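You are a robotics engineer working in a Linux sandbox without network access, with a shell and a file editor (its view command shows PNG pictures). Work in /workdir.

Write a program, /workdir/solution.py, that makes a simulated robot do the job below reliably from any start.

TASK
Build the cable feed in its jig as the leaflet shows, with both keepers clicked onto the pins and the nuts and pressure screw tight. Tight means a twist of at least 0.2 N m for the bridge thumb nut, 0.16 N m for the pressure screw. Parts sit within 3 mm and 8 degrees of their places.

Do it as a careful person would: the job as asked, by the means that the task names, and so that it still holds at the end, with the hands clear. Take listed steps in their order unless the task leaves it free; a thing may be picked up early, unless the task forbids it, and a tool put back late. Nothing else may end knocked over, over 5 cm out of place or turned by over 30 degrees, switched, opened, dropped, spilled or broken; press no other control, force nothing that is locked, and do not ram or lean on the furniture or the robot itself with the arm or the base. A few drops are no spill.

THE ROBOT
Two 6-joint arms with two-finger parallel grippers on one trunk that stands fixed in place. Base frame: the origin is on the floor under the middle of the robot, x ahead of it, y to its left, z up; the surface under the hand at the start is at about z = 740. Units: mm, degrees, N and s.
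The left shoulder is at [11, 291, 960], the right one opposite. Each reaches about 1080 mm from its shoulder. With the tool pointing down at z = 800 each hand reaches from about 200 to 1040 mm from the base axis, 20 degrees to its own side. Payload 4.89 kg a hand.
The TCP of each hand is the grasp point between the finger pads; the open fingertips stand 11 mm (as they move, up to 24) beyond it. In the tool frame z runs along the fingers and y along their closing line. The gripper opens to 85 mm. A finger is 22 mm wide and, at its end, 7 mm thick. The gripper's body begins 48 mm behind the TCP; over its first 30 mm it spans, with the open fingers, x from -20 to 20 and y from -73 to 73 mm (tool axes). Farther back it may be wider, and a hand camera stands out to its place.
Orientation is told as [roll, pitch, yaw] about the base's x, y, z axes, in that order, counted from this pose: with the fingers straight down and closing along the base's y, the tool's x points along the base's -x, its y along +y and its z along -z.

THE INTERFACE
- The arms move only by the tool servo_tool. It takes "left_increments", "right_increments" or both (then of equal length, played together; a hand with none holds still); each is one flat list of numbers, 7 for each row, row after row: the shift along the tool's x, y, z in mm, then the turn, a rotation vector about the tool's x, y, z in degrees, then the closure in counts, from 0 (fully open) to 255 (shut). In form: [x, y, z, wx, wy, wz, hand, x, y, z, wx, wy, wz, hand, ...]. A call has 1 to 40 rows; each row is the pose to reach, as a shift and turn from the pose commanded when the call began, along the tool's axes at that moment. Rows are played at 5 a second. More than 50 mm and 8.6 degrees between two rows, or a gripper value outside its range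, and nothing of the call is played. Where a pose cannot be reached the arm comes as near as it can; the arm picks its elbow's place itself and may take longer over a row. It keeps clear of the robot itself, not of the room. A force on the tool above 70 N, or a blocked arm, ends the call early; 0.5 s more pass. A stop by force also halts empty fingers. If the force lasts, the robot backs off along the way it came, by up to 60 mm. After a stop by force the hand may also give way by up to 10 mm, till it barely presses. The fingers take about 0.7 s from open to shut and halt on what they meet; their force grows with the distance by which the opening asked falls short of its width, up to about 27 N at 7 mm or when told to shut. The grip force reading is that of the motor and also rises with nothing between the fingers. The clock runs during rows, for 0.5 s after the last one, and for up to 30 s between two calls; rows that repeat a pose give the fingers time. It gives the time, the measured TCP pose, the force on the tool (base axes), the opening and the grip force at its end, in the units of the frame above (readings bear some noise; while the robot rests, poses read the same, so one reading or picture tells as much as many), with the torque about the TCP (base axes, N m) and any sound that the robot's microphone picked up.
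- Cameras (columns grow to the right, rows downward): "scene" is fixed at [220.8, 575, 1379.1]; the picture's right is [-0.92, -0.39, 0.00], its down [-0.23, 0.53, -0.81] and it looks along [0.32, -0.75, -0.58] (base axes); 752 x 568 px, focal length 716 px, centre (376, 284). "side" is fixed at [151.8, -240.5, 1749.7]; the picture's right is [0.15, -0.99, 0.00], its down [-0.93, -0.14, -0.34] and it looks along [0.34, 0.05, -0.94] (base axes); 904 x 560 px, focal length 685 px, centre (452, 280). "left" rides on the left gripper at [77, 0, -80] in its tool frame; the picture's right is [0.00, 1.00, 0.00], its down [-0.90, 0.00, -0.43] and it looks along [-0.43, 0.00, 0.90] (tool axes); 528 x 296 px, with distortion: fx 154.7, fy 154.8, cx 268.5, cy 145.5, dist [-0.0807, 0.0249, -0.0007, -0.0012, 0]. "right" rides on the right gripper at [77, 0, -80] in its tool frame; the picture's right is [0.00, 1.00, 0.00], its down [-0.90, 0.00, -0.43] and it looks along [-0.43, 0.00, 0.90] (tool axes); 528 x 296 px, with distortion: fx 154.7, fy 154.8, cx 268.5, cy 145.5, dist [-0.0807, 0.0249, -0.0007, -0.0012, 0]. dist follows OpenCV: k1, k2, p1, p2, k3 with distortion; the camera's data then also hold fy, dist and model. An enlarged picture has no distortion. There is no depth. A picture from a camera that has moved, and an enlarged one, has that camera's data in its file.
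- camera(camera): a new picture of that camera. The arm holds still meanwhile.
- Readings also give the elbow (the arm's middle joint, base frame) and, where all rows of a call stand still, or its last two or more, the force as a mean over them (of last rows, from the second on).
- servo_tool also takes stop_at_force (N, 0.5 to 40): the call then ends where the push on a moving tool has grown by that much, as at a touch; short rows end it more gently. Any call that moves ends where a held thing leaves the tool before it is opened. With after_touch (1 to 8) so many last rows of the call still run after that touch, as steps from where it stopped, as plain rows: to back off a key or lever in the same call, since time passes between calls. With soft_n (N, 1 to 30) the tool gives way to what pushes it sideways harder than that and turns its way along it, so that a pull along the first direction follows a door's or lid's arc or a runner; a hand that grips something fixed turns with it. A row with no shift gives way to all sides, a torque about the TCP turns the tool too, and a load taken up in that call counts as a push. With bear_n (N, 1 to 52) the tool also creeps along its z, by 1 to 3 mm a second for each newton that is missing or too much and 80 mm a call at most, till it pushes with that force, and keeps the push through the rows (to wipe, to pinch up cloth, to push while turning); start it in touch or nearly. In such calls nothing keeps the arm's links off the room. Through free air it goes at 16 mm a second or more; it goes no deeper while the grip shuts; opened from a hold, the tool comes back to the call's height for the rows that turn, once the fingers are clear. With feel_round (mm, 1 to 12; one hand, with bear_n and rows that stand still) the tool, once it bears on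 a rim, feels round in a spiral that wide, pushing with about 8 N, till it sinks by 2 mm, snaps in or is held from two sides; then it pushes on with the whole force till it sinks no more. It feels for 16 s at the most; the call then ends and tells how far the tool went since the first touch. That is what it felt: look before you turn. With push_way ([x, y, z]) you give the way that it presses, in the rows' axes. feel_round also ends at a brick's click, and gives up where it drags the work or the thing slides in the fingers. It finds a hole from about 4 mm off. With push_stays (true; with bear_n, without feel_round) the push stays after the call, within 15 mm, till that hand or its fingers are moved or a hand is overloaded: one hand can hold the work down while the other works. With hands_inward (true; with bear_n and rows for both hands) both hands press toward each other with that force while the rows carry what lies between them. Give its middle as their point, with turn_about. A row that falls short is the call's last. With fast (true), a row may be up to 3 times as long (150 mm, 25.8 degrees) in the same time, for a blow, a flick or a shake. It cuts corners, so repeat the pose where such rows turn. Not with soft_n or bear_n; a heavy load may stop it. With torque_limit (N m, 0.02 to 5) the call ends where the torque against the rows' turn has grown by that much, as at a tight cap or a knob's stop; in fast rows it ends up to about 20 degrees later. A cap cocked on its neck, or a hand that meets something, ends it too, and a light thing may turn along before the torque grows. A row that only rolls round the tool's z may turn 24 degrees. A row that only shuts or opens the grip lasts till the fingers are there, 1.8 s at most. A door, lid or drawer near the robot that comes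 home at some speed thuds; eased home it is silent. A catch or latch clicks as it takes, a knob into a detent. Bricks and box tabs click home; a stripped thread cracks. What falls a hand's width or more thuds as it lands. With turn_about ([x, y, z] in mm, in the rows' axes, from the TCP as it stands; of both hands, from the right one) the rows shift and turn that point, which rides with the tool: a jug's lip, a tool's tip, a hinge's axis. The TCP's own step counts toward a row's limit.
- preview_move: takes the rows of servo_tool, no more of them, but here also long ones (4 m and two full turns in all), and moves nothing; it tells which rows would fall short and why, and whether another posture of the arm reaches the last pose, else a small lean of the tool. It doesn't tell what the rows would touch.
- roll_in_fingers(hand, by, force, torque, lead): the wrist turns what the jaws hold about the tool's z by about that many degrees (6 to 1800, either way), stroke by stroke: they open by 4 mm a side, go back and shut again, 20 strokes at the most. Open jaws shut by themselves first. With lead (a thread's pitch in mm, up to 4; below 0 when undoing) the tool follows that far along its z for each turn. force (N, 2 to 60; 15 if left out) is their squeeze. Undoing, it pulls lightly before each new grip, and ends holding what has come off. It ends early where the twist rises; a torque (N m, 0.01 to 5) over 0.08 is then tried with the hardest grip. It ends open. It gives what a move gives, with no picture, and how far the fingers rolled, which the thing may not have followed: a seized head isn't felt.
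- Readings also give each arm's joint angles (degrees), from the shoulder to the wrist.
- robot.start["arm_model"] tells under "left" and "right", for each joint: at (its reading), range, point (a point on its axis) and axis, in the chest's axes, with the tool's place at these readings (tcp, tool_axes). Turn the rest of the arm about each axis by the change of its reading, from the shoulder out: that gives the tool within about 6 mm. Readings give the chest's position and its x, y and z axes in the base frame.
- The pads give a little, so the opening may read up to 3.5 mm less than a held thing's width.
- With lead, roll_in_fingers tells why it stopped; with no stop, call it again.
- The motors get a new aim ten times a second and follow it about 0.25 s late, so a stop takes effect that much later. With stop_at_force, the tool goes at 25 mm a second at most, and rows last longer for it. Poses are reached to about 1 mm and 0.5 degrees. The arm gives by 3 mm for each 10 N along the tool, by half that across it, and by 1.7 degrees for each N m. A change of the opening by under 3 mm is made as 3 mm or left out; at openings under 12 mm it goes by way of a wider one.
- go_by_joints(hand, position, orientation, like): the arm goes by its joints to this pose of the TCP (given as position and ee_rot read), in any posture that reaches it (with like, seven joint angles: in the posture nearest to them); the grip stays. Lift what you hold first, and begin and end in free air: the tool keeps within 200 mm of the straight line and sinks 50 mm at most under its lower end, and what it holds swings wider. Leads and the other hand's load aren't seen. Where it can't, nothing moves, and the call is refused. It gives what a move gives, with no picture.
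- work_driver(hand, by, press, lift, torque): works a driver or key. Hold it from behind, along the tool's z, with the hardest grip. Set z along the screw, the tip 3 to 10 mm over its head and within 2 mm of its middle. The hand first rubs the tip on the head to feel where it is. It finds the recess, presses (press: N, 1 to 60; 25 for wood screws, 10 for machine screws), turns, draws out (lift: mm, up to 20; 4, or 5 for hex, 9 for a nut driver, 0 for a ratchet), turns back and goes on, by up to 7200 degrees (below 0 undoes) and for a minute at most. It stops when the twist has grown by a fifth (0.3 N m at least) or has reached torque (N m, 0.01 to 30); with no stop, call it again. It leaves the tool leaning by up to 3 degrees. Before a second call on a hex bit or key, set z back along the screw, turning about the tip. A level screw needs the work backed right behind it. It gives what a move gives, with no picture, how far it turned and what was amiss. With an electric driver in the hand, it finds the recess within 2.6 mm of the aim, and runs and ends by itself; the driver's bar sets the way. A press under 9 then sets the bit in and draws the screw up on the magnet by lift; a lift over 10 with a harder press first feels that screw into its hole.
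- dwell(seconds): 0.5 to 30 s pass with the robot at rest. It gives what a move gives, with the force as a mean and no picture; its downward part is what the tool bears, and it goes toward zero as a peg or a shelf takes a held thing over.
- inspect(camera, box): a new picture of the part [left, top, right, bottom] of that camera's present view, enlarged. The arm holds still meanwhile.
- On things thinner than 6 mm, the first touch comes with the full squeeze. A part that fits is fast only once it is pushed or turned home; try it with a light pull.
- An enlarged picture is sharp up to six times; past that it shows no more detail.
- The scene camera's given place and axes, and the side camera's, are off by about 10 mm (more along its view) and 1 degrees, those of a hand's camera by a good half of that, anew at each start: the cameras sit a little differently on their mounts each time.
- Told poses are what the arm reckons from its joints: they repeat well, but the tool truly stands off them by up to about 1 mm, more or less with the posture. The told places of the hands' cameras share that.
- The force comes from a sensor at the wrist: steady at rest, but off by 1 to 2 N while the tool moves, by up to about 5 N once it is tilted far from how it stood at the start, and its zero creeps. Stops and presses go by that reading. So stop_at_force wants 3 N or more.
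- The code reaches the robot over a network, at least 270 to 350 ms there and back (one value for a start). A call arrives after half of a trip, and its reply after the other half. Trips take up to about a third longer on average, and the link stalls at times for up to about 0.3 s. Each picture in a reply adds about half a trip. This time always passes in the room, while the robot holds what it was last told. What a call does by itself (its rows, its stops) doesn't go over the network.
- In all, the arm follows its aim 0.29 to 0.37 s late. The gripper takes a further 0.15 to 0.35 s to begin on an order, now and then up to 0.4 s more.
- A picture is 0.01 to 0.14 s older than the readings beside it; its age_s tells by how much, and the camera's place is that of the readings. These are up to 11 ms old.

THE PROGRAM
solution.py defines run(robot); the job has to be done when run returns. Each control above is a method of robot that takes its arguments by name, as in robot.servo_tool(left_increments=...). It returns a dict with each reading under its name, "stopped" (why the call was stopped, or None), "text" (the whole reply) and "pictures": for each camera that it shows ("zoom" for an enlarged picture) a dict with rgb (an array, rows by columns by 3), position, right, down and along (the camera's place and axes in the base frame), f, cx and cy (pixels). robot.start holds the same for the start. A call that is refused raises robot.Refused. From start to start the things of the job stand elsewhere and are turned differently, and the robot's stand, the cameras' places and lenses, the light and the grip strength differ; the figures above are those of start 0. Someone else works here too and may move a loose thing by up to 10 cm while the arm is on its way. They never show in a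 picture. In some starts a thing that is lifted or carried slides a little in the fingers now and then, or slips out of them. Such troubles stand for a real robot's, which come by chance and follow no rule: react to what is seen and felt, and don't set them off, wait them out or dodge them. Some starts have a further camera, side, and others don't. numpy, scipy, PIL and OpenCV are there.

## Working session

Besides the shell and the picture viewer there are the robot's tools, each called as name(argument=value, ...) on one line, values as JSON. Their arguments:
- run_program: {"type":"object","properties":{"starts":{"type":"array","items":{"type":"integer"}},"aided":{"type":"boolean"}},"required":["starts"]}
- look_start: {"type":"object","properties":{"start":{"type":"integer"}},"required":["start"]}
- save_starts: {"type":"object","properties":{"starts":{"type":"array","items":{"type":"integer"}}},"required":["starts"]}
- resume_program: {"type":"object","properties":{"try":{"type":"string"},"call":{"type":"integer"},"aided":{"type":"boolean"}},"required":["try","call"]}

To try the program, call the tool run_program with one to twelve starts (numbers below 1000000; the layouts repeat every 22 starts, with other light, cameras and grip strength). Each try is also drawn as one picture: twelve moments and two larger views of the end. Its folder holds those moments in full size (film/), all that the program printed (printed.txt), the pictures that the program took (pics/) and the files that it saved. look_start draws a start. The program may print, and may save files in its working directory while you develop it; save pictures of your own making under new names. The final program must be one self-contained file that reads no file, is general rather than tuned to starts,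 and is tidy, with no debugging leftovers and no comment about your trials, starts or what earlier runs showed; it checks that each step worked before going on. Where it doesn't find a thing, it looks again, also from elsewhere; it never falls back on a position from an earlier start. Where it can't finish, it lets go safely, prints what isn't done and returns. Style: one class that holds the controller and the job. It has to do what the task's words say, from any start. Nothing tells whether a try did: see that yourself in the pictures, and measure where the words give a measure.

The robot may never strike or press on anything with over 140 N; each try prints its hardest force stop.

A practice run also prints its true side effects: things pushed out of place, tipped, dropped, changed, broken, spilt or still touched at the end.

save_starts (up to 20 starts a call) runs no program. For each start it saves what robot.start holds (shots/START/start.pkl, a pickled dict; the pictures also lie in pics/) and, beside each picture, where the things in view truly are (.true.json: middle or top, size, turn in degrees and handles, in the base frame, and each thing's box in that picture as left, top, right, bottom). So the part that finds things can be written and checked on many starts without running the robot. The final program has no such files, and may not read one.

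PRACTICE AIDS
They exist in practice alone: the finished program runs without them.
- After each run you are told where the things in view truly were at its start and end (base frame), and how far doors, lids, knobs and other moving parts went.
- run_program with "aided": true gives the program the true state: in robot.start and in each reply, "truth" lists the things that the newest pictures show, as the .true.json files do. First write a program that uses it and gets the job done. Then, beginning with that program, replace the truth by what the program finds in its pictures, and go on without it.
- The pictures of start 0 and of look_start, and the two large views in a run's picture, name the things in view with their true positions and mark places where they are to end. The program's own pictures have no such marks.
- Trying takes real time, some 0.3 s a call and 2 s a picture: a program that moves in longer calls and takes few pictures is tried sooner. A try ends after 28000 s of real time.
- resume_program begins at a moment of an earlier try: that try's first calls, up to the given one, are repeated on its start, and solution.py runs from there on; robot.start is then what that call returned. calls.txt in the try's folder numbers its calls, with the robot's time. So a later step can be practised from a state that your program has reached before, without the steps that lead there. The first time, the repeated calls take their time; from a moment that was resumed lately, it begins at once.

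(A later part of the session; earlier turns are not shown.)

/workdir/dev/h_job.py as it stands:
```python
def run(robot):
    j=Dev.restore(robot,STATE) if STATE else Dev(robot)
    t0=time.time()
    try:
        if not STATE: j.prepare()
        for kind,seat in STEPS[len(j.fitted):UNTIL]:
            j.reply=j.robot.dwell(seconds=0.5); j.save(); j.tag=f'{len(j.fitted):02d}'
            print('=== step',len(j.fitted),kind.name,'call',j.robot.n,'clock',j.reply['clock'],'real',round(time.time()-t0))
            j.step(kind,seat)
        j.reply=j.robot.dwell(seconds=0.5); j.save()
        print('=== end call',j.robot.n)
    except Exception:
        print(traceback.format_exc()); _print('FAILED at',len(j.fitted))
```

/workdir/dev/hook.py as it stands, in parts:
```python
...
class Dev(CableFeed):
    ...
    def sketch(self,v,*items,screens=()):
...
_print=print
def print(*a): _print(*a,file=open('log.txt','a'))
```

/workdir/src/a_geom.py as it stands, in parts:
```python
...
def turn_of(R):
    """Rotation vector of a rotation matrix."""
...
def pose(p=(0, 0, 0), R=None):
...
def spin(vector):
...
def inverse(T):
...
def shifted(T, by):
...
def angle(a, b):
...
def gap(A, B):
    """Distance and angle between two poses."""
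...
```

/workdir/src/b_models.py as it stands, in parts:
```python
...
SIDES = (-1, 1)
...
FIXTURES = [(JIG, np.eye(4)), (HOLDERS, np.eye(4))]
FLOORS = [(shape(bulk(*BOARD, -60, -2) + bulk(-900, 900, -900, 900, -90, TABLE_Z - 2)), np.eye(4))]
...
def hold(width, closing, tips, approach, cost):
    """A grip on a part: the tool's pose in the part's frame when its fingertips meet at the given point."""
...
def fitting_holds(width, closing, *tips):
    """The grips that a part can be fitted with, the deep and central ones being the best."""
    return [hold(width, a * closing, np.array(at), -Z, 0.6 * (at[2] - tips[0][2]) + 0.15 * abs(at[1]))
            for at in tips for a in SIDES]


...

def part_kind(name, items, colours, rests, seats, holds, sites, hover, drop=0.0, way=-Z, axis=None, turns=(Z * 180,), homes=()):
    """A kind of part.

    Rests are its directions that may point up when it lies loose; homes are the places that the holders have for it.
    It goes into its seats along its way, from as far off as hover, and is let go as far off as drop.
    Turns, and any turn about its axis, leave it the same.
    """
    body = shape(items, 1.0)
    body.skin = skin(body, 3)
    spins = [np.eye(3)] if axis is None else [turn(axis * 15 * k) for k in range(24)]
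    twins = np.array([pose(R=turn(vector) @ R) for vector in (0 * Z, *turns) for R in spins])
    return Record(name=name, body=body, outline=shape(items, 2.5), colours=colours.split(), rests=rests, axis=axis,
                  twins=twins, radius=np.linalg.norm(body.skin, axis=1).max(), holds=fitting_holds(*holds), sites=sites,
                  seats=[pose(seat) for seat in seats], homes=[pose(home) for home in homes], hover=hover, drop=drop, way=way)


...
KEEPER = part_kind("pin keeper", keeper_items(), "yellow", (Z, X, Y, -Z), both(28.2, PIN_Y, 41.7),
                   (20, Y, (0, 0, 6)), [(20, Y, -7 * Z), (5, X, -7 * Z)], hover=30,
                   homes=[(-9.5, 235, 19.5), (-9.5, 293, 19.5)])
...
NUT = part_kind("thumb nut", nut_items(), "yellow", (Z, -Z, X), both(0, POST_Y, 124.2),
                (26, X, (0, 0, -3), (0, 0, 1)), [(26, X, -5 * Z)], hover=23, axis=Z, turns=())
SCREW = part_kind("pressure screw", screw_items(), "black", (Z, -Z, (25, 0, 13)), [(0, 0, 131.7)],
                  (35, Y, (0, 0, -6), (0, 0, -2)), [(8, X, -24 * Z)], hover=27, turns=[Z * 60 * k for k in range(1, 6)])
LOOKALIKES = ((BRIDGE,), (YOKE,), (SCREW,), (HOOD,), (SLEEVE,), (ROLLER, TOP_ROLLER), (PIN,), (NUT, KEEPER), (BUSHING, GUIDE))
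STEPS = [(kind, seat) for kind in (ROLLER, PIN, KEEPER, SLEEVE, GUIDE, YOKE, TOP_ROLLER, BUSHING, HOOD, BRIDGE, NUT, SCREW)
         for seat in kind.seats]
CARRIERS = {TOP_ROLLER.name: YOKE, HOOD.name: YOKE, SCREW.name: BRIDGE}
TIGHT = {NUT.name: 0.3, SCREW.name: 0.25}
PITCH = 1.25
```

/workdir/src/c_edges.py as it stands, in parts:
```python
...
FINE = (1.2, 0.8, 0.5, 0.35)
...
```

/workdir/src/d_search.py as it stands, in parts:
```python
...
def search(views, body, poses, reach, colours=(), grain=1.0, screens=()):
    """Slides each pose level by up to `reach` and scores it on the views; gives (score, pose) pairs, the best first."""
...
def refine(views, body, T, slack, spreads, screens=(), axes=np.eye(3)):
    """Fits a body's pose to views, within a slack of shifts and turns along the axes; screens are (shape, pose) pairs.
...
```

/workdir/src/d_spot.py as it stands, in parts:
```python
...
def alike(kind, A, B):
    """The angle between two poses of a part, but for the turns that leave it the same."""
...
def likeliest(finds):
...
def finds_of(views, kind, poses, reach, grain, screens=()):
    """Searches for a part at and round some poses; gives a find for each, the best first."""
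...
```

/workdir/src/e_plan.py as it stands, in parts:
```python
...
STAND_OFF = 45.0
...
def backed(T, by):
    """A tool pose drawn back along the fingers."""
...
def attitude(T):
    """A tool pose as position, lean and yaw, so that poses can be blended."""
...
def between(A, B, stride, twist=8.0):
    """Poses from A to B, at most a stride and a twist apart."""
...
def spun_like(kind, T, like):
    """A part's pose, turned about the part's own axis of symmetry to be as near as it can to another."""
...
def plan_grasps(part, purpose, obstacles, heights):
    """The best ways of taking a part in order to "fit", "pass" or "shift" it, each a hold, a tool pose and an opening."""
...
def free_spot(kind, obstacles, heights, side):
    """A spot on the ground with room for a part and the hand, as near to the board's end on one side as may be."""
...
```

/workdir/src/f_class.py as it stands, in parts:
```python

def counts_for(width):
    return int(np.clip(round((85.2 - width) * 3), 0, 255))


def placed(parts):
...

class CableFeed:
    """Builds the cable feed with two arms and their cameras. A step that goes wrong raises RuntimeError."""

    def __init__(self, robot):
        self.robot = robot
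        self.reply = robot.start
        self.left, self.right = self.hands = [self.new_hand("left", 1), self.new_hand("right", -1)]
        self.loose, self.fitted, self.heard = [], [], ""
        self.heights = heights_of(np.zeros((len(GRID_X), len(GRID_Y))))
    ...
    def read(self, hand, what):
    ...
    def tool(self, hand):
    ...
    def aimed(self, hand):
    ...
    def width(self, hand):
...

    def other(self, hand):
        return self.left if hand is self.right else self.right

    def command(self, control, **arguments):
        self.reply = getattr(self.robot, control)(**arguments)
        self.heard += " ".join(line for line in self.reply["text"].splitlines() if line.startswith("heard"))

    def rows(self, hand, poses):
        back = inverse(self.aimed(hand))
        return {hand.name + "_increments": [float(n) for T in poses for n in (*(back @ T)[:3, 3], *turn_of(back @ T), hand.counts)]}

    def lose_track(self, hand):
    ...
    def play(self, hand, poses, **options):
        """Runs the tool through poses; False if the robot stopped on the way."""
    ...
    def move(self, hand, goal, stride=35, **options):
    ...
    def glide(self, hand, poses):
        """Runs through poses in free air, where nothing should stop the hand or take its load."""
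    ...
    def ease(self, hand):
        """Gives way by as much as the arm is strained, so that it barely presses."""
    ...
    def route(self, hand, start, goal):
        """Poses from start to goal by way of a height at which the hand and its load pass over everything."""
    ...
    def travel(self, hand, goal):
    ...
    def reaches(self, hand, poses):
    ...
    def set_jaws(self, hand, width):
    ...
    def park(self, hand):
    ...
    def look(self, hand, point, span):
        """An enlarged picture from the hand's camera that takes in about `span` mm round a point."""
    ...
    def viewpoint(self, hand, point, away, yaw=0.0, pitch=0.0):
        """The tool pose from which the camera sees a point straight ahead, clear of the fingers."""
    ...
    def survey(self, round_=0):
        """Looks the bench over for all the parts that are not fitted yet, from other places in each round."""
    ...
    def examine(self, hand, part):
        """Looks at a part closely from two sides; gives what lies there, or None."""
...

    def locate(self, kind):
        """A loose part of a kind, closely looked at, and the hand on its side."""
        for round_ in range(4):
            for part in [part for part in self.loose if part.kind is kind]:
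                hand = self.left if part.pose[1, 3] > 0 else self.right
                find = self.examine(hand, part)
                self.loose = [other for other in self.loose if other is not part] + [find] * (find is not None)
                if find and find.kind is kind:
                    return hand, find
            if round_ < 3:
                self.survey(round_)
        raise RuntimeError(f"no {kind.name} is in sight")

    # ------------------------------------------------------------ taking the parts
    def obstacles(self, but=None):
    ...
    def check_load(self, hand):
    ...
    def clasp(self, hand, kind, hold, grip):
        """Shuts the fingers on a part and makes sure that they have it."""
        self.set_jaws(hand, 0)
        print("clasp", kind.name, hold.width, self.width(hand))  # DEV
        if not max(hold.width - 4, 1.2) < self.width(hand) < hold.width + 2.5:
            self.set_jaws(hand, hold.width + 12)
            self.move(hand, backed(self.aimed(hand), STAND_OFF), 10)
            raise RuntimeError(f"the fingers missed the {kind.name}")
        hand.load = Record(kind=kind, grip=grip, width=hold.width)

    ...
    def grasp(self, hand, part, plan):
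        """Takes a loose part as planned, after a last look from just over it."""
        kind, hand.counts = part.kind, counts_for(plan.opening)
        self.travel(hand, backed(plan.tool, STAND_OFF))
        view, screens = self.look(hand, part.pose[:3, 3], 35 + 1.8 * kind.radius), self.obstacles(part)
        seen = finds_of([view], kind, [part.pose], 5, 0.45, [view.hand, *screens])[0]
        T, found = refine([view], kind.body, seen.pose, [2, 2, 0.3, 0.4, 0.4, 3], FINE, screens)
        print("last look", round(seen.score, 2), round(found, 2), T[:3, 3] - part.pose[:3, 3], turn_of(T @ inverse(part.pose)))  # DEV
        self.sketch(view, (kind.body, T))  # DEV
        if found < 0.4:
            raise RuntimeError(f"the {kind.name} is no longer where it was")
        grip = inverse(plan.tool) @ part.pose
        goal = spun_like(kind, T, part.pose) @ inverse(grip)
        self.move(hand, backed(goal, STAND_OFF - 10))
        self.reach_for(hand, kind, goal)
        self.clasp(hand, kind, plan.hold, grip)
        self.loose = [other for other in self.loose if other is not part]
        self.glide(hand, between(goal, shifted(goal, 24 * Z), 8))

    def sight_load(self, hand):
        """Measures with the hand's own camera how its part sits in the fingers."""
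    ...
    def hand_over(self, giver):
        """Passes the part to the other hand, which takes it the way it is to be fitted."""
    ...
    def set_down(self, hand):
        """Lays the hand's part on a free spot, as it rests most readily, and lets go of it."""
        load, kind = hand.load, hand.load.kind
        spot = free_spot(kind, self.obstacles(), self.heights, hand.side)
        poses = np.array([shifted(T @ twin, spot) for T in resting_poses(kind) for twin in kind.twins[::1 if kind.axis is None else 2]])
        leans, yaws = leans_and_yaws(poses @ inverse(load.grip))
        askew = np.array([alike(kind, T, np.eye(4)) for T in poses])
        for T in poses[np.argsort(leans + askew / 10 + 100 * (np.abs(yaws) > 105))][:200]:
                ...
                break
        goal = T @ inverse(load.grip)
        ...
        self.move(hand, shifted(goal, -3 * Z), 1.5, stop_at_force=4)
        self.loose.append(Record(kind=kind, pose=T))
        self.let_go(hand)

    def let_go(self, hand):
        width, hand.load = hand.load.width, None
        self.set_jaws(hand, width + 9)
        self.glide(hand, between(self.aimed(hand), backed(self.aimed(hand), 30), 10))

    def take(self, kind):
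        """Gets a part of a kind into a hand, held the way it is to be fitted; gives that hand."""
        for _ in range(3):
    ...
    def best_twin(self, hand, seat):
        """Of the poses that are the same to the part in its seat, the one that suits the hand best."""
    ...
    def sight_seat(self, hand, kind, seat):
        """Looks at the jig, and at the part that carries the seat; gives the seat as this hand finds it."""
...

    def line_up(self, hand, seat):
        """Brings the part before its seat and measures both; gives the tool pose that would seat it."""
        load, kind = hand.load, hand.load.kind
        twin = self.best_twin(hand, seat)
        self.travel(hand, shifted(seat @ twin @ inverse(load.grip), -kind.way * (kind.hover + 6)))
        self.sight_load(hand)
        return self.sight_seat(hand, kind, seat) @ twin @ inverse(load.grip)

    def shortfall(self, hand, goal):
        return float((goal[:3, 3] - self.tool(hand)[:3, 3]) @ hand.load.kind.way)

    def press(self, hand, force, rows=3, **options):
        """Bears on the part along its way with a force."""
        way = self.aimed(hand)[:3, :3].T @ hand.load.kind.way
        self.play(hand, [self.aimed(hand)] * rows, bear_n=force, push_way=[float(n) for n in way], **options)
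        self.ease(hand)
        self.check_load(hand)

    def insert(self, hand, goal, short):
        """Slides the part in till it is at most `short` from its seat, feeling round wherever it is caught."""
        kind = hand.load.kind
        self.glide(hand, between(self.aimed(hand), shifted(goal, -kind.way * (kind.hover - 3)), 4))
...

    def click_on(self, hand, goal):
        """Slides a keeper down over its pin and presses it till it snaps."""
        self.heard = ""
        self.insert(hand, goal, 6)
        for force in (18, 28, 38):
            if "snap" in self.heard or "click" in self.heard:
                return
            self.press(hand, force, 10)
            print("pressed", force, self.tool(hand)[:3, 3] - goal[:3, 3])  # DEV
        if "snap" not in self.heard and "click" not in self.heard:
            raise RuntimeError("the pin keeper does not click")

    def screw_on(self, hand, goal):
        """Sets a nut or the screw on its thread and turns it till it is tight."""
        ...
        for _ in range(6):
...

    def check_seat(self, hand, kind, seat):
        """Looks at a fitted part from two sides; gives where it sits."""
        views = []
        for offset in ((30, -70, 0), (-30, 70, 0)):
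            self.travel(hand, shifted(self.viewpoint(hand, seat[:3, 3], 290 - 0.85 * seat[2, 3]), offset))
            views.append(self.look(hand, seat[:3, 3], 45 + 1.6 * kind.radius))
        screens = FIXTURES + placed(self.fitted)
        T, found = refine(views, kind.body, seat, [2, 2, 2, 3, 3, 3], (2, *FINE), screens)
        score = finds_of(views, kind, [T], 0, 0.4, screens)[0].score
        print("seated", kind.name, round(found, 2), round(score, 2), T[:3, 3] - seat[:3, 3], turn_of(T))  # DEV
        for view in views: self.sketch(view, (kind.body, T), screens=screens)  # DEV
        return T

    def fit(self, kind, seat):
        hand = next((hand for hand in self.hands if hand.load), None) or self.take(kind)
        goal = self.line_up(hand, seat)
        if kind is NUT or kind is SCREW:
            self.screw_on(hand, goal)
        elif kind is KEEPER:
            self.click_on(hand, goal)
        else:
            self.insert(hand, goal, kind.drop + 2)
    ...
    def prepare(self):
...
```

```bash
cd /workdir && cp -r src src_bak_013 && python3 - <<'E'
import re,pickle,glob
d=pickle.load(open(glob.glob('/workdir/shots/*/start.pkl')[0],'rb')); print([k for k in d])
p='/workdir/src/f_class.py'; s=open(p).read()
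def swap(name,new):
    global s
    m=re.search(r'    def '+name+r'\(.*?(?=\n    def |\n    # ----|\Z)',s,re.S)
    assert m,name
    s=s[:m.start()]+new.strip('\n')+'\n'+s[m.end():]
def drop(name):
    global s
    m=re.search(r'    def '+name+r'\(.*?\n(?=    def |    # ----|\Z)',s,re.S)
    assert m,name
    s=s[:m.start()]+s[m.end():]

swap('other','''
    def other(self, hand):
        return self.left if hand is self.right else self.right

    def nearer(self, T):
        return self.left if T[1, 3] > 0 else self.right

    def holder(self):
        return next((hand for hand in self.hands if hand.load), None)
''')
swap('locate','''
    def locate(self, kind):
        """A loose part of a kind, closely looked at."""
        for lap in range(4):
            for part in sorted((part for part in self.loose if part.kind is kind), key=lambda part: abs(part.pose[1, 3])):
                find = self.examine(self.nearer(part.pose), part)
                self.loose = [other for other in self.loose if other is not part] + [find] * (find is not None)
                if find and find.kind is kind:
                    return find
            if lap < 3:
                self.survey(lap)
        raise RuntimeError(f"no {kind.name} is in sight")
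''')
s=s.replace('round_','lap')
s=s.replace('''        hand.load = Record(kind=kind, grip=grip, width=hold.width)''','''        hand.load = Record(kind=kind, grip=grip, width=hold.width, chances=2 * any(hold is other for other in kind.holds))''')
s=s.replace('''        self.loose = [other for other in self.loose if other is not part]
        self.glide(hand, between(goal, shifted(goal, 24 * Z), 8))
''','''        self.loose = [other for other in self.loose if other is not part]
''')
s=s.replace('''        """Takes a loose part as planned, after a last look from just over it."""
        kind, hand.counts = part.kind, counts_for(plan.opening)
''','''        """Shuts a hand on a part as planned, after a last look from just over it."""
        kind, hand.counts = part.kind, counts_for(plan.opening)
        self.park(self.other(hand))
''')
swap('take','''
    def choose_grasp(self, part, purposes):
        """The hand, the plan and the first of the purposes for which a part can be got at."""
        near = self.nearer(part.pose)
        for hand, purpose in itertools.product((near, self.other(near)), purposes):
            for plan in plan_grasps(part, purpose, self.obstacles(part) + FLOORS, self.heights)[:6]:
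                if self.reaches(hand, self.route(hand, self.aimed(hand), backed(plan.tool, STAND_OFF)) + [plan.tool]):
                    print("plan", hand.name, purpose, round(plan.cost, 1), plan.opening, attitude(plan.tool))  # DEV
                    return hand, plan, purpose
        raise RuntimeError(f"the {part.kind.name} cannot be got at")

    def take(self, kind):
        """Gets a part of a kind into a hand, held the way it is to be fitted; gives that hand."""
        for _ in range(3):
            part = self.locate(kind)
            hand, plan, purpose = self.choose_grasp(part, ("fit", "pass", "shift"))
            self.grasp(hand, part, plan)
            self.glide(hand, between(self.aimed(hand), shifted(self.aimed(hand), 24 * Z), 8))
            if purpose != "shift":
                return hand if purpose == "fit" else self.hand_over(hand)
            self.set_down(hand)
        raise RuntimeError(f"the {kind.name} cannot be taken the right way")
''')
s=s.replace('''        load, kind = hand.load, hand.load.kind
        spot = free_spot(''','''        load, kind = hand.load, hand.load.kind
        self.park(self.other(hand))
        self.sight_load(hand)
        spot = free_spot(''')
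s=s.replace('''        self.loose.append(Record(kind=kind, pose=T))
        self.let_go(hand)''','''        print("set down", spot, attitude(goal), T[2, :3], self.tool(hand)[:3, 3] - goal[:3, 3])  # DEV
        self.loose.append(Record(kind=kind, pose=T, score=1.0))
        self.let_go(hand)''')
swap('let_go','''
    def let_go(self, hand):
        self.ease(hand)
        width, hand.load = hand.load.width, None
        self.set_jaws(hand, max(width + 9, self.width(hand)))
        self.glide(hand, between(self.aimed(hand), backed(self.aimed(hand), 30), 10))
''')
swap('line_up','''
    def line_up(self, hand, seat):
        """Brings the part before its seat and measures both; gives the tool pose that would seat it."""
        load, kind = hand.load, hand.load.kind
        twin = self.best_twin(hand, seat)
        self.park(self.other(hand))
        self.travel(hand, shifted(seat @ twin @ inverse(load.grip), -kind.way * (kind.hover + 6)))
        self.sight_load(hand)
        goal = self.sight_seat(hand, kind, seat) @ twin @ inverse(load.grip)
        self.glide(hand, between(self.aimed(hand), shifted(goal, -kind.way * (kind.hover - 3)), 4))
        return goal

    def take_again(self, part, seat):
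        """Takes hold of a part that is not home and sets it straight; gives the hand and its pose that would seat it."""
        hand, plan, _ = self.choose_grasp(part, ("fit",))
        self.grasp(hand, part, plan)
        home = pose(seat[:3, 3], part.pose[:3, :3]) if part.kind.twist else spun_like(part.kind, seat, part.pose)
        goal = home @ inverse(hand.load.grip)
        self.move(hand, shifted(goal, -part.kind.way * self.shortfall(hand, goal)), 1, stop_at_force=10)
        return hand, goal
''')
swap('insert','''
    def back_out(self, hand, goal, trouble):
        """Draws the part out of its seat again and gives up on this go."""
        hand.load.chances -= 1
        self.move(hand, shifted(goal, -hand.load.kind.way * hand.load.kind.hover), 4)
        raise RuntimeError(trouble)

    def insert(self, hand, goal):
        """Slides the part in as far as it goes freely, feeling round wherever it is caught before that."""
        kind = hand.load.kind
        for _ in range(3):
            ahead = self.shortfall(hand, goal) - (kind.drop or -2.5)
            self.move(hand, shifted(self.aimed(hand), kind.way * ahead), 2, stop_at_force=6)
            self.check_load(hand)
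            print("insert", self.tool(hand)[:3, 3] - goal[:3, 3], turn_of(self.tool(hand) @ inverse(goal)))  # DEV
            if self.shortfall(hand, goal) > kind.drop + kind.catch + 2:
                self.press(hand, 8, feel_round=3)
                print("felt", self.tool(hand)[:3, 3] - goal[:3, 3], turn_of(self.tool(hand) @ inverse(goal)))  # DEV
            if self.shortfall(hand, goal) < kind.drop + kind.catch + 2:
                return
        self.back_out(hand, goal, f"the {kind.name} does not go in")
''')
swap('click_on','''
    def click_on(self, hand, goal):
        """Presses a keeper down on its pin till it snaps."""
        for force in (18, 28, 38, None):
            if "snap" in self.heard or "click" in self.heard:
                return
            if force is None:
                self.back_out(hand, goal, "the pin keeper does not click")
            self.press(hand, force, 10)
            print("pressed", force, self.tool(hand)[:3, 3] - goal[:3, 3])  # DEV
''')
swap('screw_on','''
    def tighten(self, hand, goal):
        """Turns a nut or the screw till the wrist feels its twist, and unwinds the wrist; False if it never does."""
        load, wrist = hand.load, self.read(hand, "joint angles")[-1]
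        self.ease(hand)
        for _ in range(5):
            self.command("roll_in_fingers", hand=hand.name, by=1800, lead=PITCH, torque=load.kind.twist)
            self.lose_track(hand)
            print("rolled", self.tool(hand)[:3, 3] - goal[:3, 3], attitude(self.tool(hand))[6], self.width(hand), self.reply["text"].split("chest axes")[-1].replace("\\n", " | ")[-150:])  # DEV
            if self.reply["stopped"]:
                break
        tight = "torque asked for" in (self.reply["stopped"] or "")
        self.set_jaws(hand, max(load.width + 13, self.width(hand)))
        wound = self.read(hand, "joint angles")[-1] - wrist
        self.play(hand, [self.aimed(hand) @ spin(Z * by) for by in np.linspace(0, -wound, 18)])
        return tight

    def put_in(self, hand, goal):
        """Works the hand's part home and lets go of it; False if it should be tight and is not."""
        kind, self.heard = hand.load.kind, ""
        self.insert(hand, goal)
        if kind is KEEPER:
            self.click_on(hand, goal)
        secure = not kind.twist or self.tighten(hand, goal)
        self.let_go(hand)
        return secure
''')
swap('check_seat','''
    def check_seat(self, hand, kind, seat):
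        """Looks at a seat from two sides; gives the part that is in it or on the way into it, or None."""
        views, screens = [], FIXTURES + placed(self.fitted)
        self.park(self.other(hand))
        for offset in ((30, -70, 0), (-30, 70, 0)):
            self.travel(hand, shifted(self.viewpoint(hand, seat[:3, 3], 290 - 0.85 * seat[2, 3]), offset))
            views.append(self.look(hand, seat[:3, 3], 45 + 1.6 * kind.radius))
        seats = [seat @ spin(Z * by) for by in range(0, 60 if kind is SCREW else 1, 6)]
        lane = [shifted(T, -kind.way * out) for T in seats for out in range(0, kind.hover, 2)]
        finds = []
        for poses, reach, favour in ((seats, 0, 0.08), (lane, 2, 0)):
            lead = finds_of(views, kind, poses, reach, 0.4, screens)[0]
            T, found = refine(views, kind.body, lead.pose, [2, 2, 2, 3, 3, 3], (2, *FINE), screens)
            finds.append(finds_of(views, kind, [T], 0, 0.4, screens)[0])
            print("seated", kind.name, round(found, 2), round(finds[-1].score, 2), T[:3, 3] - seat[:3, 3], turn_of(T))  # DEV
            finds[-1].score += found + favour
        part = likeliest(finds)
        for view in views: self.sketch(view, (kind.body, part.pose), screens=screens)  # DEV
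        return part if part.score > 1.0 else None
''')
drop('fit')
swap('step','''
    def attempt(self, kind, seat, first):
        """One go at fitting a part, from whatever state the last go has left; gives the part once it is home."""
        part = None
        if self.holder() and not self.holder().load.chances:
            self.set_down(self.holder())
        elif not self.holder() and not first:
            part = self.check_seat(self.nearer(seat), kind, seat)
            if part is None:
                self.survey()
            elif is_home(part, seat) and not kind.twist:
                return part
        if part:
            hand, goal = self.take_again(part, seat)
        else:
            hand = self.holder() or self.take(kind)
            goal = self.line_up(hand, seat)
        if not self.put_in(hand, goal):
            raise RuntimeError(f"the {kind.name} is not tight")
        part = self.check_seat(hand, kind, seat)
        if part is None or not is_home(part, seat):
            raise RuntimeError(f"the {kind.name} is not in its place")
        return part

    def step(self, kind, seat):
        for count in range(ATTEMPTS):
            try:
                self.attempt(kind, seat, count == 0)
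                return self.fitted.append(Record(kind=kind, pose=seat))
            except (RuntimeError, self.robot.Refused) as trouble:
                print(f"Trouble: {trouble}.")
        raise RuntimeError(f"the {kind.name} could not be fitted")
''')
s=s.rstrip('\n')+'''

    def withdraw(self):
        """Lays down whatever the hands still hold and takes them clear of the work."""
        for hand in sorted(self.hands, key=lambda hand: hand.load is None):
            try:
                if hand.load:
                    self.set_down(hand)
                if hand.wood is not None:
                    self.park(hand)
            except (RuntimeError, self.robot.Refused) as trouble:
                print(f"Trouble: {trouble}.")

    def build(self):
        try:
            self.prepare()
            for kind, seat in STEPS:
                self.step(kind, seat)
            print("The cable feed is built.")
        except (RuntimeError, self.robot.Refused) as trouble:
            print(f"Stopped: {trouble}. Not fitted: {', '.join(kind.name for kind, _ in STEPS[len(self.fitted):])}.")
        self.withdraw()


def run(robot):
    CableFeed(robot).build()
'''
s=s.replace('''class CableFeed:''','''def is_home(part, seat):
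    askew = angle(part.pose[:3, 2], Z) if part.kind.twist else alike(part.kind, part.pose, seat)
    return gap(part.pose, seat)[0] < 2.4 and askew < 6


class CableFeed:''').replace('\n\ndef counts_for','\n\nATTEMPTS = 6\n\n\ndef counts_for')
open(p,'w').write(s)

p='/workdir/src/b_models.py'; s=open(p).read()
s=s.replace('''    return [hold(width, a * closing, np.array(at), -Z, 0.6 * (at[2] - tips[0][2]) + 0.15 * abs(at[1]))
            for at in tips for a in SIDES]''','''    return [hold(width, closing, np.array(at), -Z, 0.6 * (at[2] - tips[0][2]) + 0.15 * abs(at[1])) for at in tips]''')
s=s.replace('''def part_kind(name, items, colours, rests, seats, holds, sites, hover, drop=0.0, way=-Z, axis=None, turns=(Z * 180,), homes=()):''','''def part_kind(name, items, colours, rests, seats, holds, sites, hover, drop=0.0, catch=0.0, twist=0.0, way=-Z,
              axis=None, turns=(Z * 180,), homes=()):''')
s=s.replace('''as far off as drop.
''','''as far off as drop.
    A snap or a thread takes it as far off as catch; a thread is tightened to twist (N m).
''')
s=s.replace('hover=hover, drop=drop, way=way)','hover=hover, drop=drop,\n                  catch=catch, twist=twist, way=way)')
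s=s.replace('(5, X, -7 * Z)], hover=30,','(5, X, -7 * Z)], hover=30, catch=4,')
s=s.replace('hover=23, axis=Z, turns=())','hover=23, catch=7, twist=0.3, axis=Z, turns=())')
s=s.replace('hover=27, turns=[Z','hover=27, catch=9.5, twist=0.25,\n                  turns=[Z').replace('[(0, 0, 131.7)]','[(0, 0, 132.6)]')
s=s.replace('TIGHT = {NUT.name: 0.3, SCREW.name: 0.25}\n','')
open(p,'w').write(s)

p='/workdir/dev/h_job.py'; s=open(p).read()
s=s.replace("""        print('=== end call',j.robot.n)
""","""        print('=== end call',j.robot.n)
""").replace("_print('FAILED at',len(j.fitted))","_print('FAILED at',len(j.fitted))\n    j.withdraw()")
s=s.replace("def print(*a): _print(*a,file=open('log.txt','a'))","def print(*a):\n    _print(*a,file=open('log.txt','a'))\n    if str(a[0]).startswith('Trouble'): _print(*a)")
open(p,'w').write(s)
E
cat dev/h_job.py; python3 build.py dev/h_job.py 99 runs/013_start0/state18.txt; python3 -c "import solution"; grep -n "hover=23" src/b_models.py
```

```text
['stopped', 'text', 'clock', 'left_position', 'left_ee_rot', 'left_wrist_force', 'left_torque', 'left_width', 'left_grip_force', 'left_joint angles', 'left_elbow', 'right_position', 'right_ee_rot', 'right_wrist_force', 'right_torque', 'right_width', 'right_grip_force', 'right_joint angles', 'right_elbow', 'chest position', 'chest axes', 'pictures', 'arm_model']
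def run(robot):
    j=Dev.restore(robot,STATE) if STATE else Dev(robot)
    t0=time.time()
    try:
        if not STATE: j.prepare()
        for kind,seat in STEPS[len(j.fitted):UNTIL]:
            j.reply=j.robot.dwell(seconds=0.5); j.save(); j.tag=f'{len(j.fitted):02d}'
            print('=== step',len(j.fitted),kind.name,'call',j.robot.n,'clock',j.reply['clock'],'real',round(time.time()-t0))
            j.step(kind,seat)
        j.reply=j.robot.dwell(seconds=0.5); j.save()
        print('=== end call',j.robot.n)
    except Exception:
        print(traceback.format_exc()); _print('FAILED at',len(j.fitted))
    j.withdraw()
resume at call 533
223:                 (32, X, (0, 0, -4), (0, 0, 2), *both(0, 15, -4), *both(0, 15, 2)), [(32, X, 26 * Y)], hover=23)
227:                (26, X, (0, 0, -3), (0, 0, 1)), [(26, X, -5 * Z)], hover=23, catch=7, twist=0.3, axis=Z, turns=())
```

```bash
cd /workdir && python3 build.py dev/h_job.py && python3 -c "import solution"
```

```text
(no output)
```

run_program(starts=[3,5,9,15,19,4])

```text
start 3: the program ran to its end; ended at 1700 s after 621 calls; force stops 0; side effects: none; picture: runs/014_start3/film.png
truly, at the start (base frame, mm): lower roller middle [536.0, 282.0, 775.0], turned 155.0 degrees; axle pin middle [624.0, 170.0, 770.0], turned -90.0 degrees; cable guide middle [670.0, 280.0, 774.0], turned -90.0 degrees; spring sleeve middle [481.0, -205.0, 784.0], turned -150.0 degrees; post bushing middle [550.0, -135.0, 769.0], turned 28.0 degrees; lower roller middle [499.0, 119.0, 775.0], turned 118.0 degrees; axle pin middle [624.0, 220.0, 770.0], turned -90.0 degrees; cable guide middle [670.0, 338.0, 774.0], turned -90.0 degrees; spring sleeve middle [491.0, -101.0, 784.0], turned -92.0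 degrees; post bushing middle [484.0, -158.0, 769.0], turned 120.0 degrees; roller yoke middle [487.0, -23.0, 769.0], turned 13.0 degrees; top roller middle [728.0, 247.0, 775.0], turned 11.0 degrees; roller hood middle [484.0, -315.0, 750.0], turned 22.0 degrees; feed bridge middle [695.0, -140.0, 770.0], turned -90.0 degrees; pin keeper middle [600.0, 280.0, 776.0], turned -90.0 degrees; bridge thumb nut middle [557.0, -232.0, 765.0], turned -62.0 degrees
truly, at the end (base frame, mm): lower roller middle [610.0, 24.0, 787.0], turned 90.0 degrees; axle pin middle [609.0, 66.0, 788.0], turned -90.0 degrees; cable guide middle [610.0, 51.0, 803.0], turned -90.0 degrees; spring sleeve middle [610.0, -12.0, 794.0], turned -159.0 degrees; post bushing middle [550.0, -135.0, 769.0], turned 28.0 degrees; lower roller middle [610.0, 66.0, 787.0], turned -90.0 degrees; axle pin middle [608.0, 24.0, 788.0], turned -90.0 degrees; cable guide middle [639.0, 49.0, 809.0], turned -86.0 degrees; spring sleeve middle [609.0, 102.0, 794.0], turned -105.0 degrees; post bushing middle [484.0, -158.0, 769.0], turned 120.0 degrees; roller yoke middle [487.0, -23.0, 769.0], turned 13.0 degrees; top roller middle [728.0, 247.0, 775.0], turned 11.0 degrees; roller hood middle [484.0, -315.0, 750.0], turned 22.0 degrees; feed bridge middle [695.0, -140.0, 770.0], turned -90.0 degrees; pin keeper middle [647.0, 66.0, 799.0], turned -88.0 degrees; bridge thumb nut middle [557.0, -232.0, 765.0], turned -62.0 degrees
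FAILED at 8

start 5: the program ran to its end; ended at 2286 s after 738 calls; force stops 0; side effects: none; picture: runs/014_start5/film.png
truly, at the start (base frame, mm): lower roller middle [774.0, 116.0, 775.0], turned 42.0 degrees; axle pin middle [674.0, 170.0, 770.0], turned -90.0 degrees; cable guide middle [720.0, 280.0, 774.0], turned -90.0 degrees; spring sleeve middle [537.0, -7.0, 784.0], turned -81.0 degrees; post bushing middle [589.0, -310.0, 752.0], turned 10.0 degrees; lower roller middle [812.0, 332.0, 750.0], turned -124.0 degrees; axle pin middle [674.0, 220.0, 770.0], turned -90.0 degrees; cable guide middle [720.0, 338.0, 774.0], turned -90.0 degrees; spring sleeve middle [725.0, -13.0, 784.0], turned -167.0 degrees; post bushing middle [556.0, -272.0, 769.0], turned 179.0 degrees; roller yoke middle [541.0, -138.0, 769.0], turned 87.0 degrees; top roller middle [589.0, 55.0, 775.0], turned -101.0 degrees; roller hood middle [687.0, -320.0, 750.0], turned -31.0 degrees; feed bridge middle [745.0, -140.0, 770.0], turned -90.0 degrees; pin keeper middle [650.0, 280.0, 776.0], turned -90.0 degrees; bridge thumb nut middle [604.0, -243.0, 765.0], turned 38.0 degrees
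truly, at the end (base frame, mm): lower roller middle [663.0, 65.0, 787.0], turned 90.0 degrees; axle pin middle [630.0, 110.0, 771.0], turned 136.0 degrees; cable guide middle [722.0, 279.0, 774.0], turned -90.0 degrees; spring sleeve middle [539.0, -8.0, 784.0], turned -81.0 degrees; post bushing middle [589.0, -310.0, 752.0], turned 10.0 degrees; lower roller middle [664.0, 24.0, 787.0], turned 90.0 degrees; axle pin middle [662.0, 65.0, 788.0], turned -90.0 degrees; cable guide middle [722.0, 337.0, 774.0], turned -90.0 degrees; spring sleeve middle [727.0, -14.0, 784.0], turned -167.0 degrees; post bushing middle [558.0, -273.0, 769.0], turned 179.0 degrees; roller yoke middle [543.0, -139.0, 769.0], turned 87.0 degrees; top roller middle [575.0, -13.0, 775.0], turned 72.0 degrees; roller hood middle [687.0, -320.0, 750.0], turned -31.0 degrees; feed bridge middle [747.0, -141.0, 770.0], turned -90.0 degrees; pin keeper middle [652.0, 279.0, 776.0], turned -90.0 degrees; bridge thumb nut middle [606.0, -244.0, 765.0], turned 38.0 degrees
FAILED at 3

start 9: the program ran to its end; ended at 849 s after 276 calls; force stops 0; side effects: none; picture: runs/014_start9/film.png
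truly, at the start (base frame, mm): lower roller middle [291.0, 42.0, 758.0], turned -31.0 degrees; axle pin middle [524.0, 70.0, 770.0], turned -90.0 degrees; cable guide middle [570.0, 180.0, 774.0], turned -90.0 degrees; spring sleeve middle [535.0, -413.0, 767.0], turned 35.0 degrees; post bushing middle [516.0, -243.0, 769.0], turned -124.0 degrees; lower roller middle [663.0, 91.0, 750.0], turned 97.0 degrees; axle pin middle [524.0, 120.0, 770.0], turned -90.0 degrees; cable guide middle [570.0, 238.0, 774.0], turned -90.0 degrees; spring sleeve middle [496.0, -284.0, 784.0], turned 177.0 degrees; post bushing middle [431.0, -419.0, 752.0], turned 130.0 degrees; roller yoke middle [391.0, -134.0, 769.0], turned -62.0 degrees; top roller middle [340.0, 138.0, 758.0], turned 31.0 degrees; roller hood middle [422.0, -323.0, 767.0], turned 100.0 degrees; feed bridge middle [595.0, -240.0, 770.0], turned -90.0 degrees; pin keeper middle [500.0, 180.0, 776.0], turned -90.0 degrees; bridge thumb nut middle [387.0, -237.0, 765.0], turned -127.0 degrees
truly, at the end (base frame, mm): lower roller middle [512.0, -33.0, 787.0], turned 90.0 degrees; axle pin middle [512.0, -16.0, 805.0], turned 93.0 degrees; cable guide middle [573.0, 181.0, 774.0], turned -90.0 degrees; spring sleeve middle [535.0, -413.0, 767.0], turned 35.0 degrees; post bushing middle [519.0, -242.0, 769.0], turned -124.0 degrees; lower roller middle [513.0, -75.0, 787.0], turned -90.0 degrees; axle pin middle [442.0, 350.0, 746.0], turned -90.0 degrees; cable guide middle [573.0, 239.0, 774.0], turned -90.0 degrees; spring sleeve middle [499.0, -283.0, 784.0], turned 177.0 degrees; post bushing middle [431.0, -419.0, 752.0], turned 130.0 degrees; roller yoke middle [394.0, -133.0, 769.0], turned -62.0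 degrees; top roller middle [340.0, 138.0, 758.0], turned 31.0 degrees; roller hood middle [424.0, -322.0, 767.0], turned 100.0 degrees; feed bridge middle [598.0, -239.0, 770.0], turned -90.0 degrees; pin keeper middle [503.0, 181.0, 776.0], turned -90.0 degrees; bridge thumb nut middle [390.0, -236.0, 765.0], turned -127.0 degrees
FAILED at 2

start 15: the program ran to its end; ended at 1020 s after 382 calls; force stops 0; side effects: none; picture: runs/014_start15/film.png
truly, at the start (base frame, mm): lower roller middle [287.0, -24.0, 758.0], turned -14.0 degrees; axle pin middle [474.0, 20.0, 770.0], turned -90.0 degrees; cable guide middle [520.0, 130.0, 774.0], turned -90.0 degrees; spring sleeve middle [608.0, -254.0, 750.0], turned 91.0 degrees; post bushing middle [547.0, -408.0, 769.0], turned -38.0 degrees; lower roller middle [339.0, 108.0, 775.0], turned -30.0 degrees; axle pin middle [474.0, 70.0, 770.0], turned -90.0 degrees; cable guide middle [520.0, 188.0, 774.0], turned -90.0 degrees; spring sleeve middle [558.0, -184.0, 784.0], turned 179.0 degrees; post bushing middle [503.0, -218.0, 769.0], turned 166.0 degrees; roller yoke middle [357.0, -265.0, 769.0], turned -90.0 degrees; top roller middle [314.0, 211.0, 775.0], turned -50.0 degrees; roller hood middle [385.0, -419.0, 767.0], turned 158.0 degrees; feed bridge middle [545.0, -290.0, 770.0], turned -90.0 degrees; pin keeper middle [450.0, 130.0, 776.0], turned -90.0 degrees; bridge thumb nut middle [427.0, -317.0, 765.0], turned 127.0 degrees
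truly, at the end (base frame, mm): lower roller middle [460.0, -84.0, 787.0], turned 91.0 degrees; axle pin middle [458.0, -84.0, 788.0], turned -89.0 degrees; cable guide middle [520.0, 130.0, 774.0], turned -90.0 degrees; spring sleeve middle [608.0, -254.0, 750.0], turned 91.0 degrees; post bushing middle [547.0, -408.0, 769.0], turned -38.0 degrees; lower roller middle [461.0, -126.0, 787.0], turned -90.0 degrees; axle pin middle [457.0, -126.0, 788.0], turned -90.0 degrees; cable guide middle [520.0, 188.0, 774.0], turned -90.0 degrees; spring sleeve middle [558.0, -184.0, 784.0], turned 179.0 degrees; post bushing middle [503.0, -218.0, 769.0], turned 166.0 degrees; roller yoke middle [357.0, -265.0, 769.0], turned -90.0 degrees; top roller middle [314.0, 211.0, 775.0], turned -50.0 degrees; roller hood middle [385.0, -419.0, 767.0], turned 158.0 degrees; feed bridge middle [545.0, -290.0, 770.0], turned -90.0 degrees; pin keeper middle [340.0, 282.0, 742.0], turned -95.0 degrees; bridge thumb nut middle [427.0, -317.0, 765.0], turned 127.0 degrees
FAILED at 5

start 19: the program ran to its end; ended at 866 s after 318 calls; force stops 0; side effects: none; picture: runs/014_start19/film.png
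truly, at the start (base frame, mm): lower roller middle [430.0, 108.0, 750.0], turned -119.0 degrees; axle pin middle [624.0, 170.0, 770.0], turned -90.0 degrees; cable guide middle [670.0, 280.0, 774.0], turned -90.0 degrees; spring sleeve middle [679.0, -242.0, 784.0], turned -45.0 degrees; post bushing middle [566.0, -117.0, 769.0], turned 30.0 degrees; lower roller middle [677.0, 119.0, 775.0], turned 60.0 degrees; axle pin middle [624.0, 220.0, 770.0], turned -90.0 degrees; cable guide middle [670.0, 338.0, 774.0], turned -90.0 degrees; spring sleeve middle [606.0, -51.0, 784.0], turned 149.0 degrees; post bushing middle [578.0, -298.0, 750.0], turned -6.0 degrees; roller yoke middle [507.0, -115.0, 769.0], turned -90.0 degrees; top roller middle [439.0, 320.0, 758.0], turned 45.0 degrees; roller hood middle [512.0, -230.0, 767.0], turned -179.0 degrees; feed bridge middle [695.0, -140.0, 770.0], turned -90.0 degrees; pin keeper middle [600.0, 280.0, 776.0], turned -90.0 degrees; bridge thumb nut middle [530.0, -16.0, 765.0], turned -65.0 degrees
truly, at the end (base frame, mm): lower roller middle [611.0, 66.0, 787.0], turned -90.0 degrees; axle pin middle [610.0, 66.0, 788.0], turned -90.0 degrees; cable guide middle [670.0, 280.0, 774.0], turned -90.0 degrees; spring sleeve middle [679.0, -242.0, 784.0], turned -45.0 degrees; post bushing middle [566.0, -117.0, 769.0], turned 30.0 degrees; lower roller middle [609.0, 24.0, 787.0], turned -90.0 degrees; axle pin middle [589.0, 140.0, 763.0], turned 78.0 degrees; cable guide middle [670.0, 338.0, 774.0], turned -90.0 degrees; spring sleeve middle [606.0, -51.0, 784.0], turned 149.0 degrees; post bushing middle [578.0, -298.0, 750.0], turned -6.0 degrees; roller yoke middle [507.0, -115.0, 769.0], turned -90.0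 degrees; top roller middle [439.0, 320.0, 758.0], turned 45.0 degrees; roller hood middle [512.0, -230.0, 767.0], turned -179.0 degrees; feed bridge middle [695.0, -140.0, 770.0], turned -90.0 degrees; pin keeper middle [600.0, 280.0, 776.0], turned -90.0 degrees; bridge thumb nut middle [530.0, -16.0, 765.0], turned -65.0 degrees
FAILED at 3

start 4: the program ran to its end; ended at 1298 s after 545 calls; force stops 0; side effects: none; picture: runs/014_start4/film.png
truly, at the start (base frame, mm): lower roller middle [421.0, 36.0, 775.0], turned -139.0 degrees; axle pin middle [524.0, 70.0, 770.0], turned -90.0 degrees; cable guide middle [570.0, 180.0, 774.0], turned -90.0 degrees; spring sleeve middle [613.0, -343.0, 784.0], turned -90.0 degrees; post bushing middle [681.0, -207.0, 752.0], turned -55.0 degrees; lower roller middle [376.0, 177.0, 775.0], turned 145.0 degrees; axle pin middle [524.0, 120.0, 770.0], turned -90.0 degrees; cable guide middle [570.0, 238.0, 774.0], turned -90.0 degrees; spring sleeve middle [568.0, -340.0, 784.0], turned -1.0 degrees; post bushing middle [591.0, -403.0, 752.0], turned -167.0 degrees; roller yoke middle [407.0, -215.0, 769.0], turned -90.0 degrees; top roller middle [322.0, 112.0, 758.0], turned 135.0 degrees; roller hood middle [423.0, -400.0, 762.0], turned -127.0 degrees; feed bridge middle [595.0, -240.0, 770.0], turned -90.0 degrees; pin keeper middle [500.0, 180.0, 776.0], turned -90.0 degrees; bridge thumb nut middle [463.0, -251.0, 765.0], turned -5.0 degrees
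truly, at the end (base frame, mm): lower roller middle [510.0, -34.0, 787.0], turned -89.0 degrees; axle pin middle [509.0, -34.0, 788.0], turned -89.0 degrees; cable guide middle [528.0, -55.0, 803.0], turned -90.0 degrees; spring sleeve middle [511.0, -113.0, 794.0], turned -88.0 degrees; post bushing middle [491.0, 102.0, 769.0], turned 101.0 degrees; lower roller middle [511.0, -76.0, 787.0], turned 90.0 degrees; axle pin middle [509.0, -76.0, 788.0], turned -90.0 degrees; cable guide middle [492.0, -55.0, 803.0], turned -90.0 degrees; spring sleeve middle [510.0, 2.0, 794.0], turned -3.0 degrees; post bushing middle [505.0, -444.0, 752.0], turned -90.0 degrees; roller yoke middle [512.0, -55.0, 833.0], turned -90.0 degrees; top roller middle [511.0, -54.0, 831.0], turned 90.0 degrees; roller hood middle [423.0, -401.0, 762.0], turned -126.0 degrees; feed bridge middle [595.0, -240.0, 770.0], turned -90.0 degrees; pin keeper middle [539.0, -34.0, 799.0], turned -90.0 degrees; bridge thumb nut middle [463.0, -251.0, 765.0], turned -5.0 degrees
FAILED at 12
```

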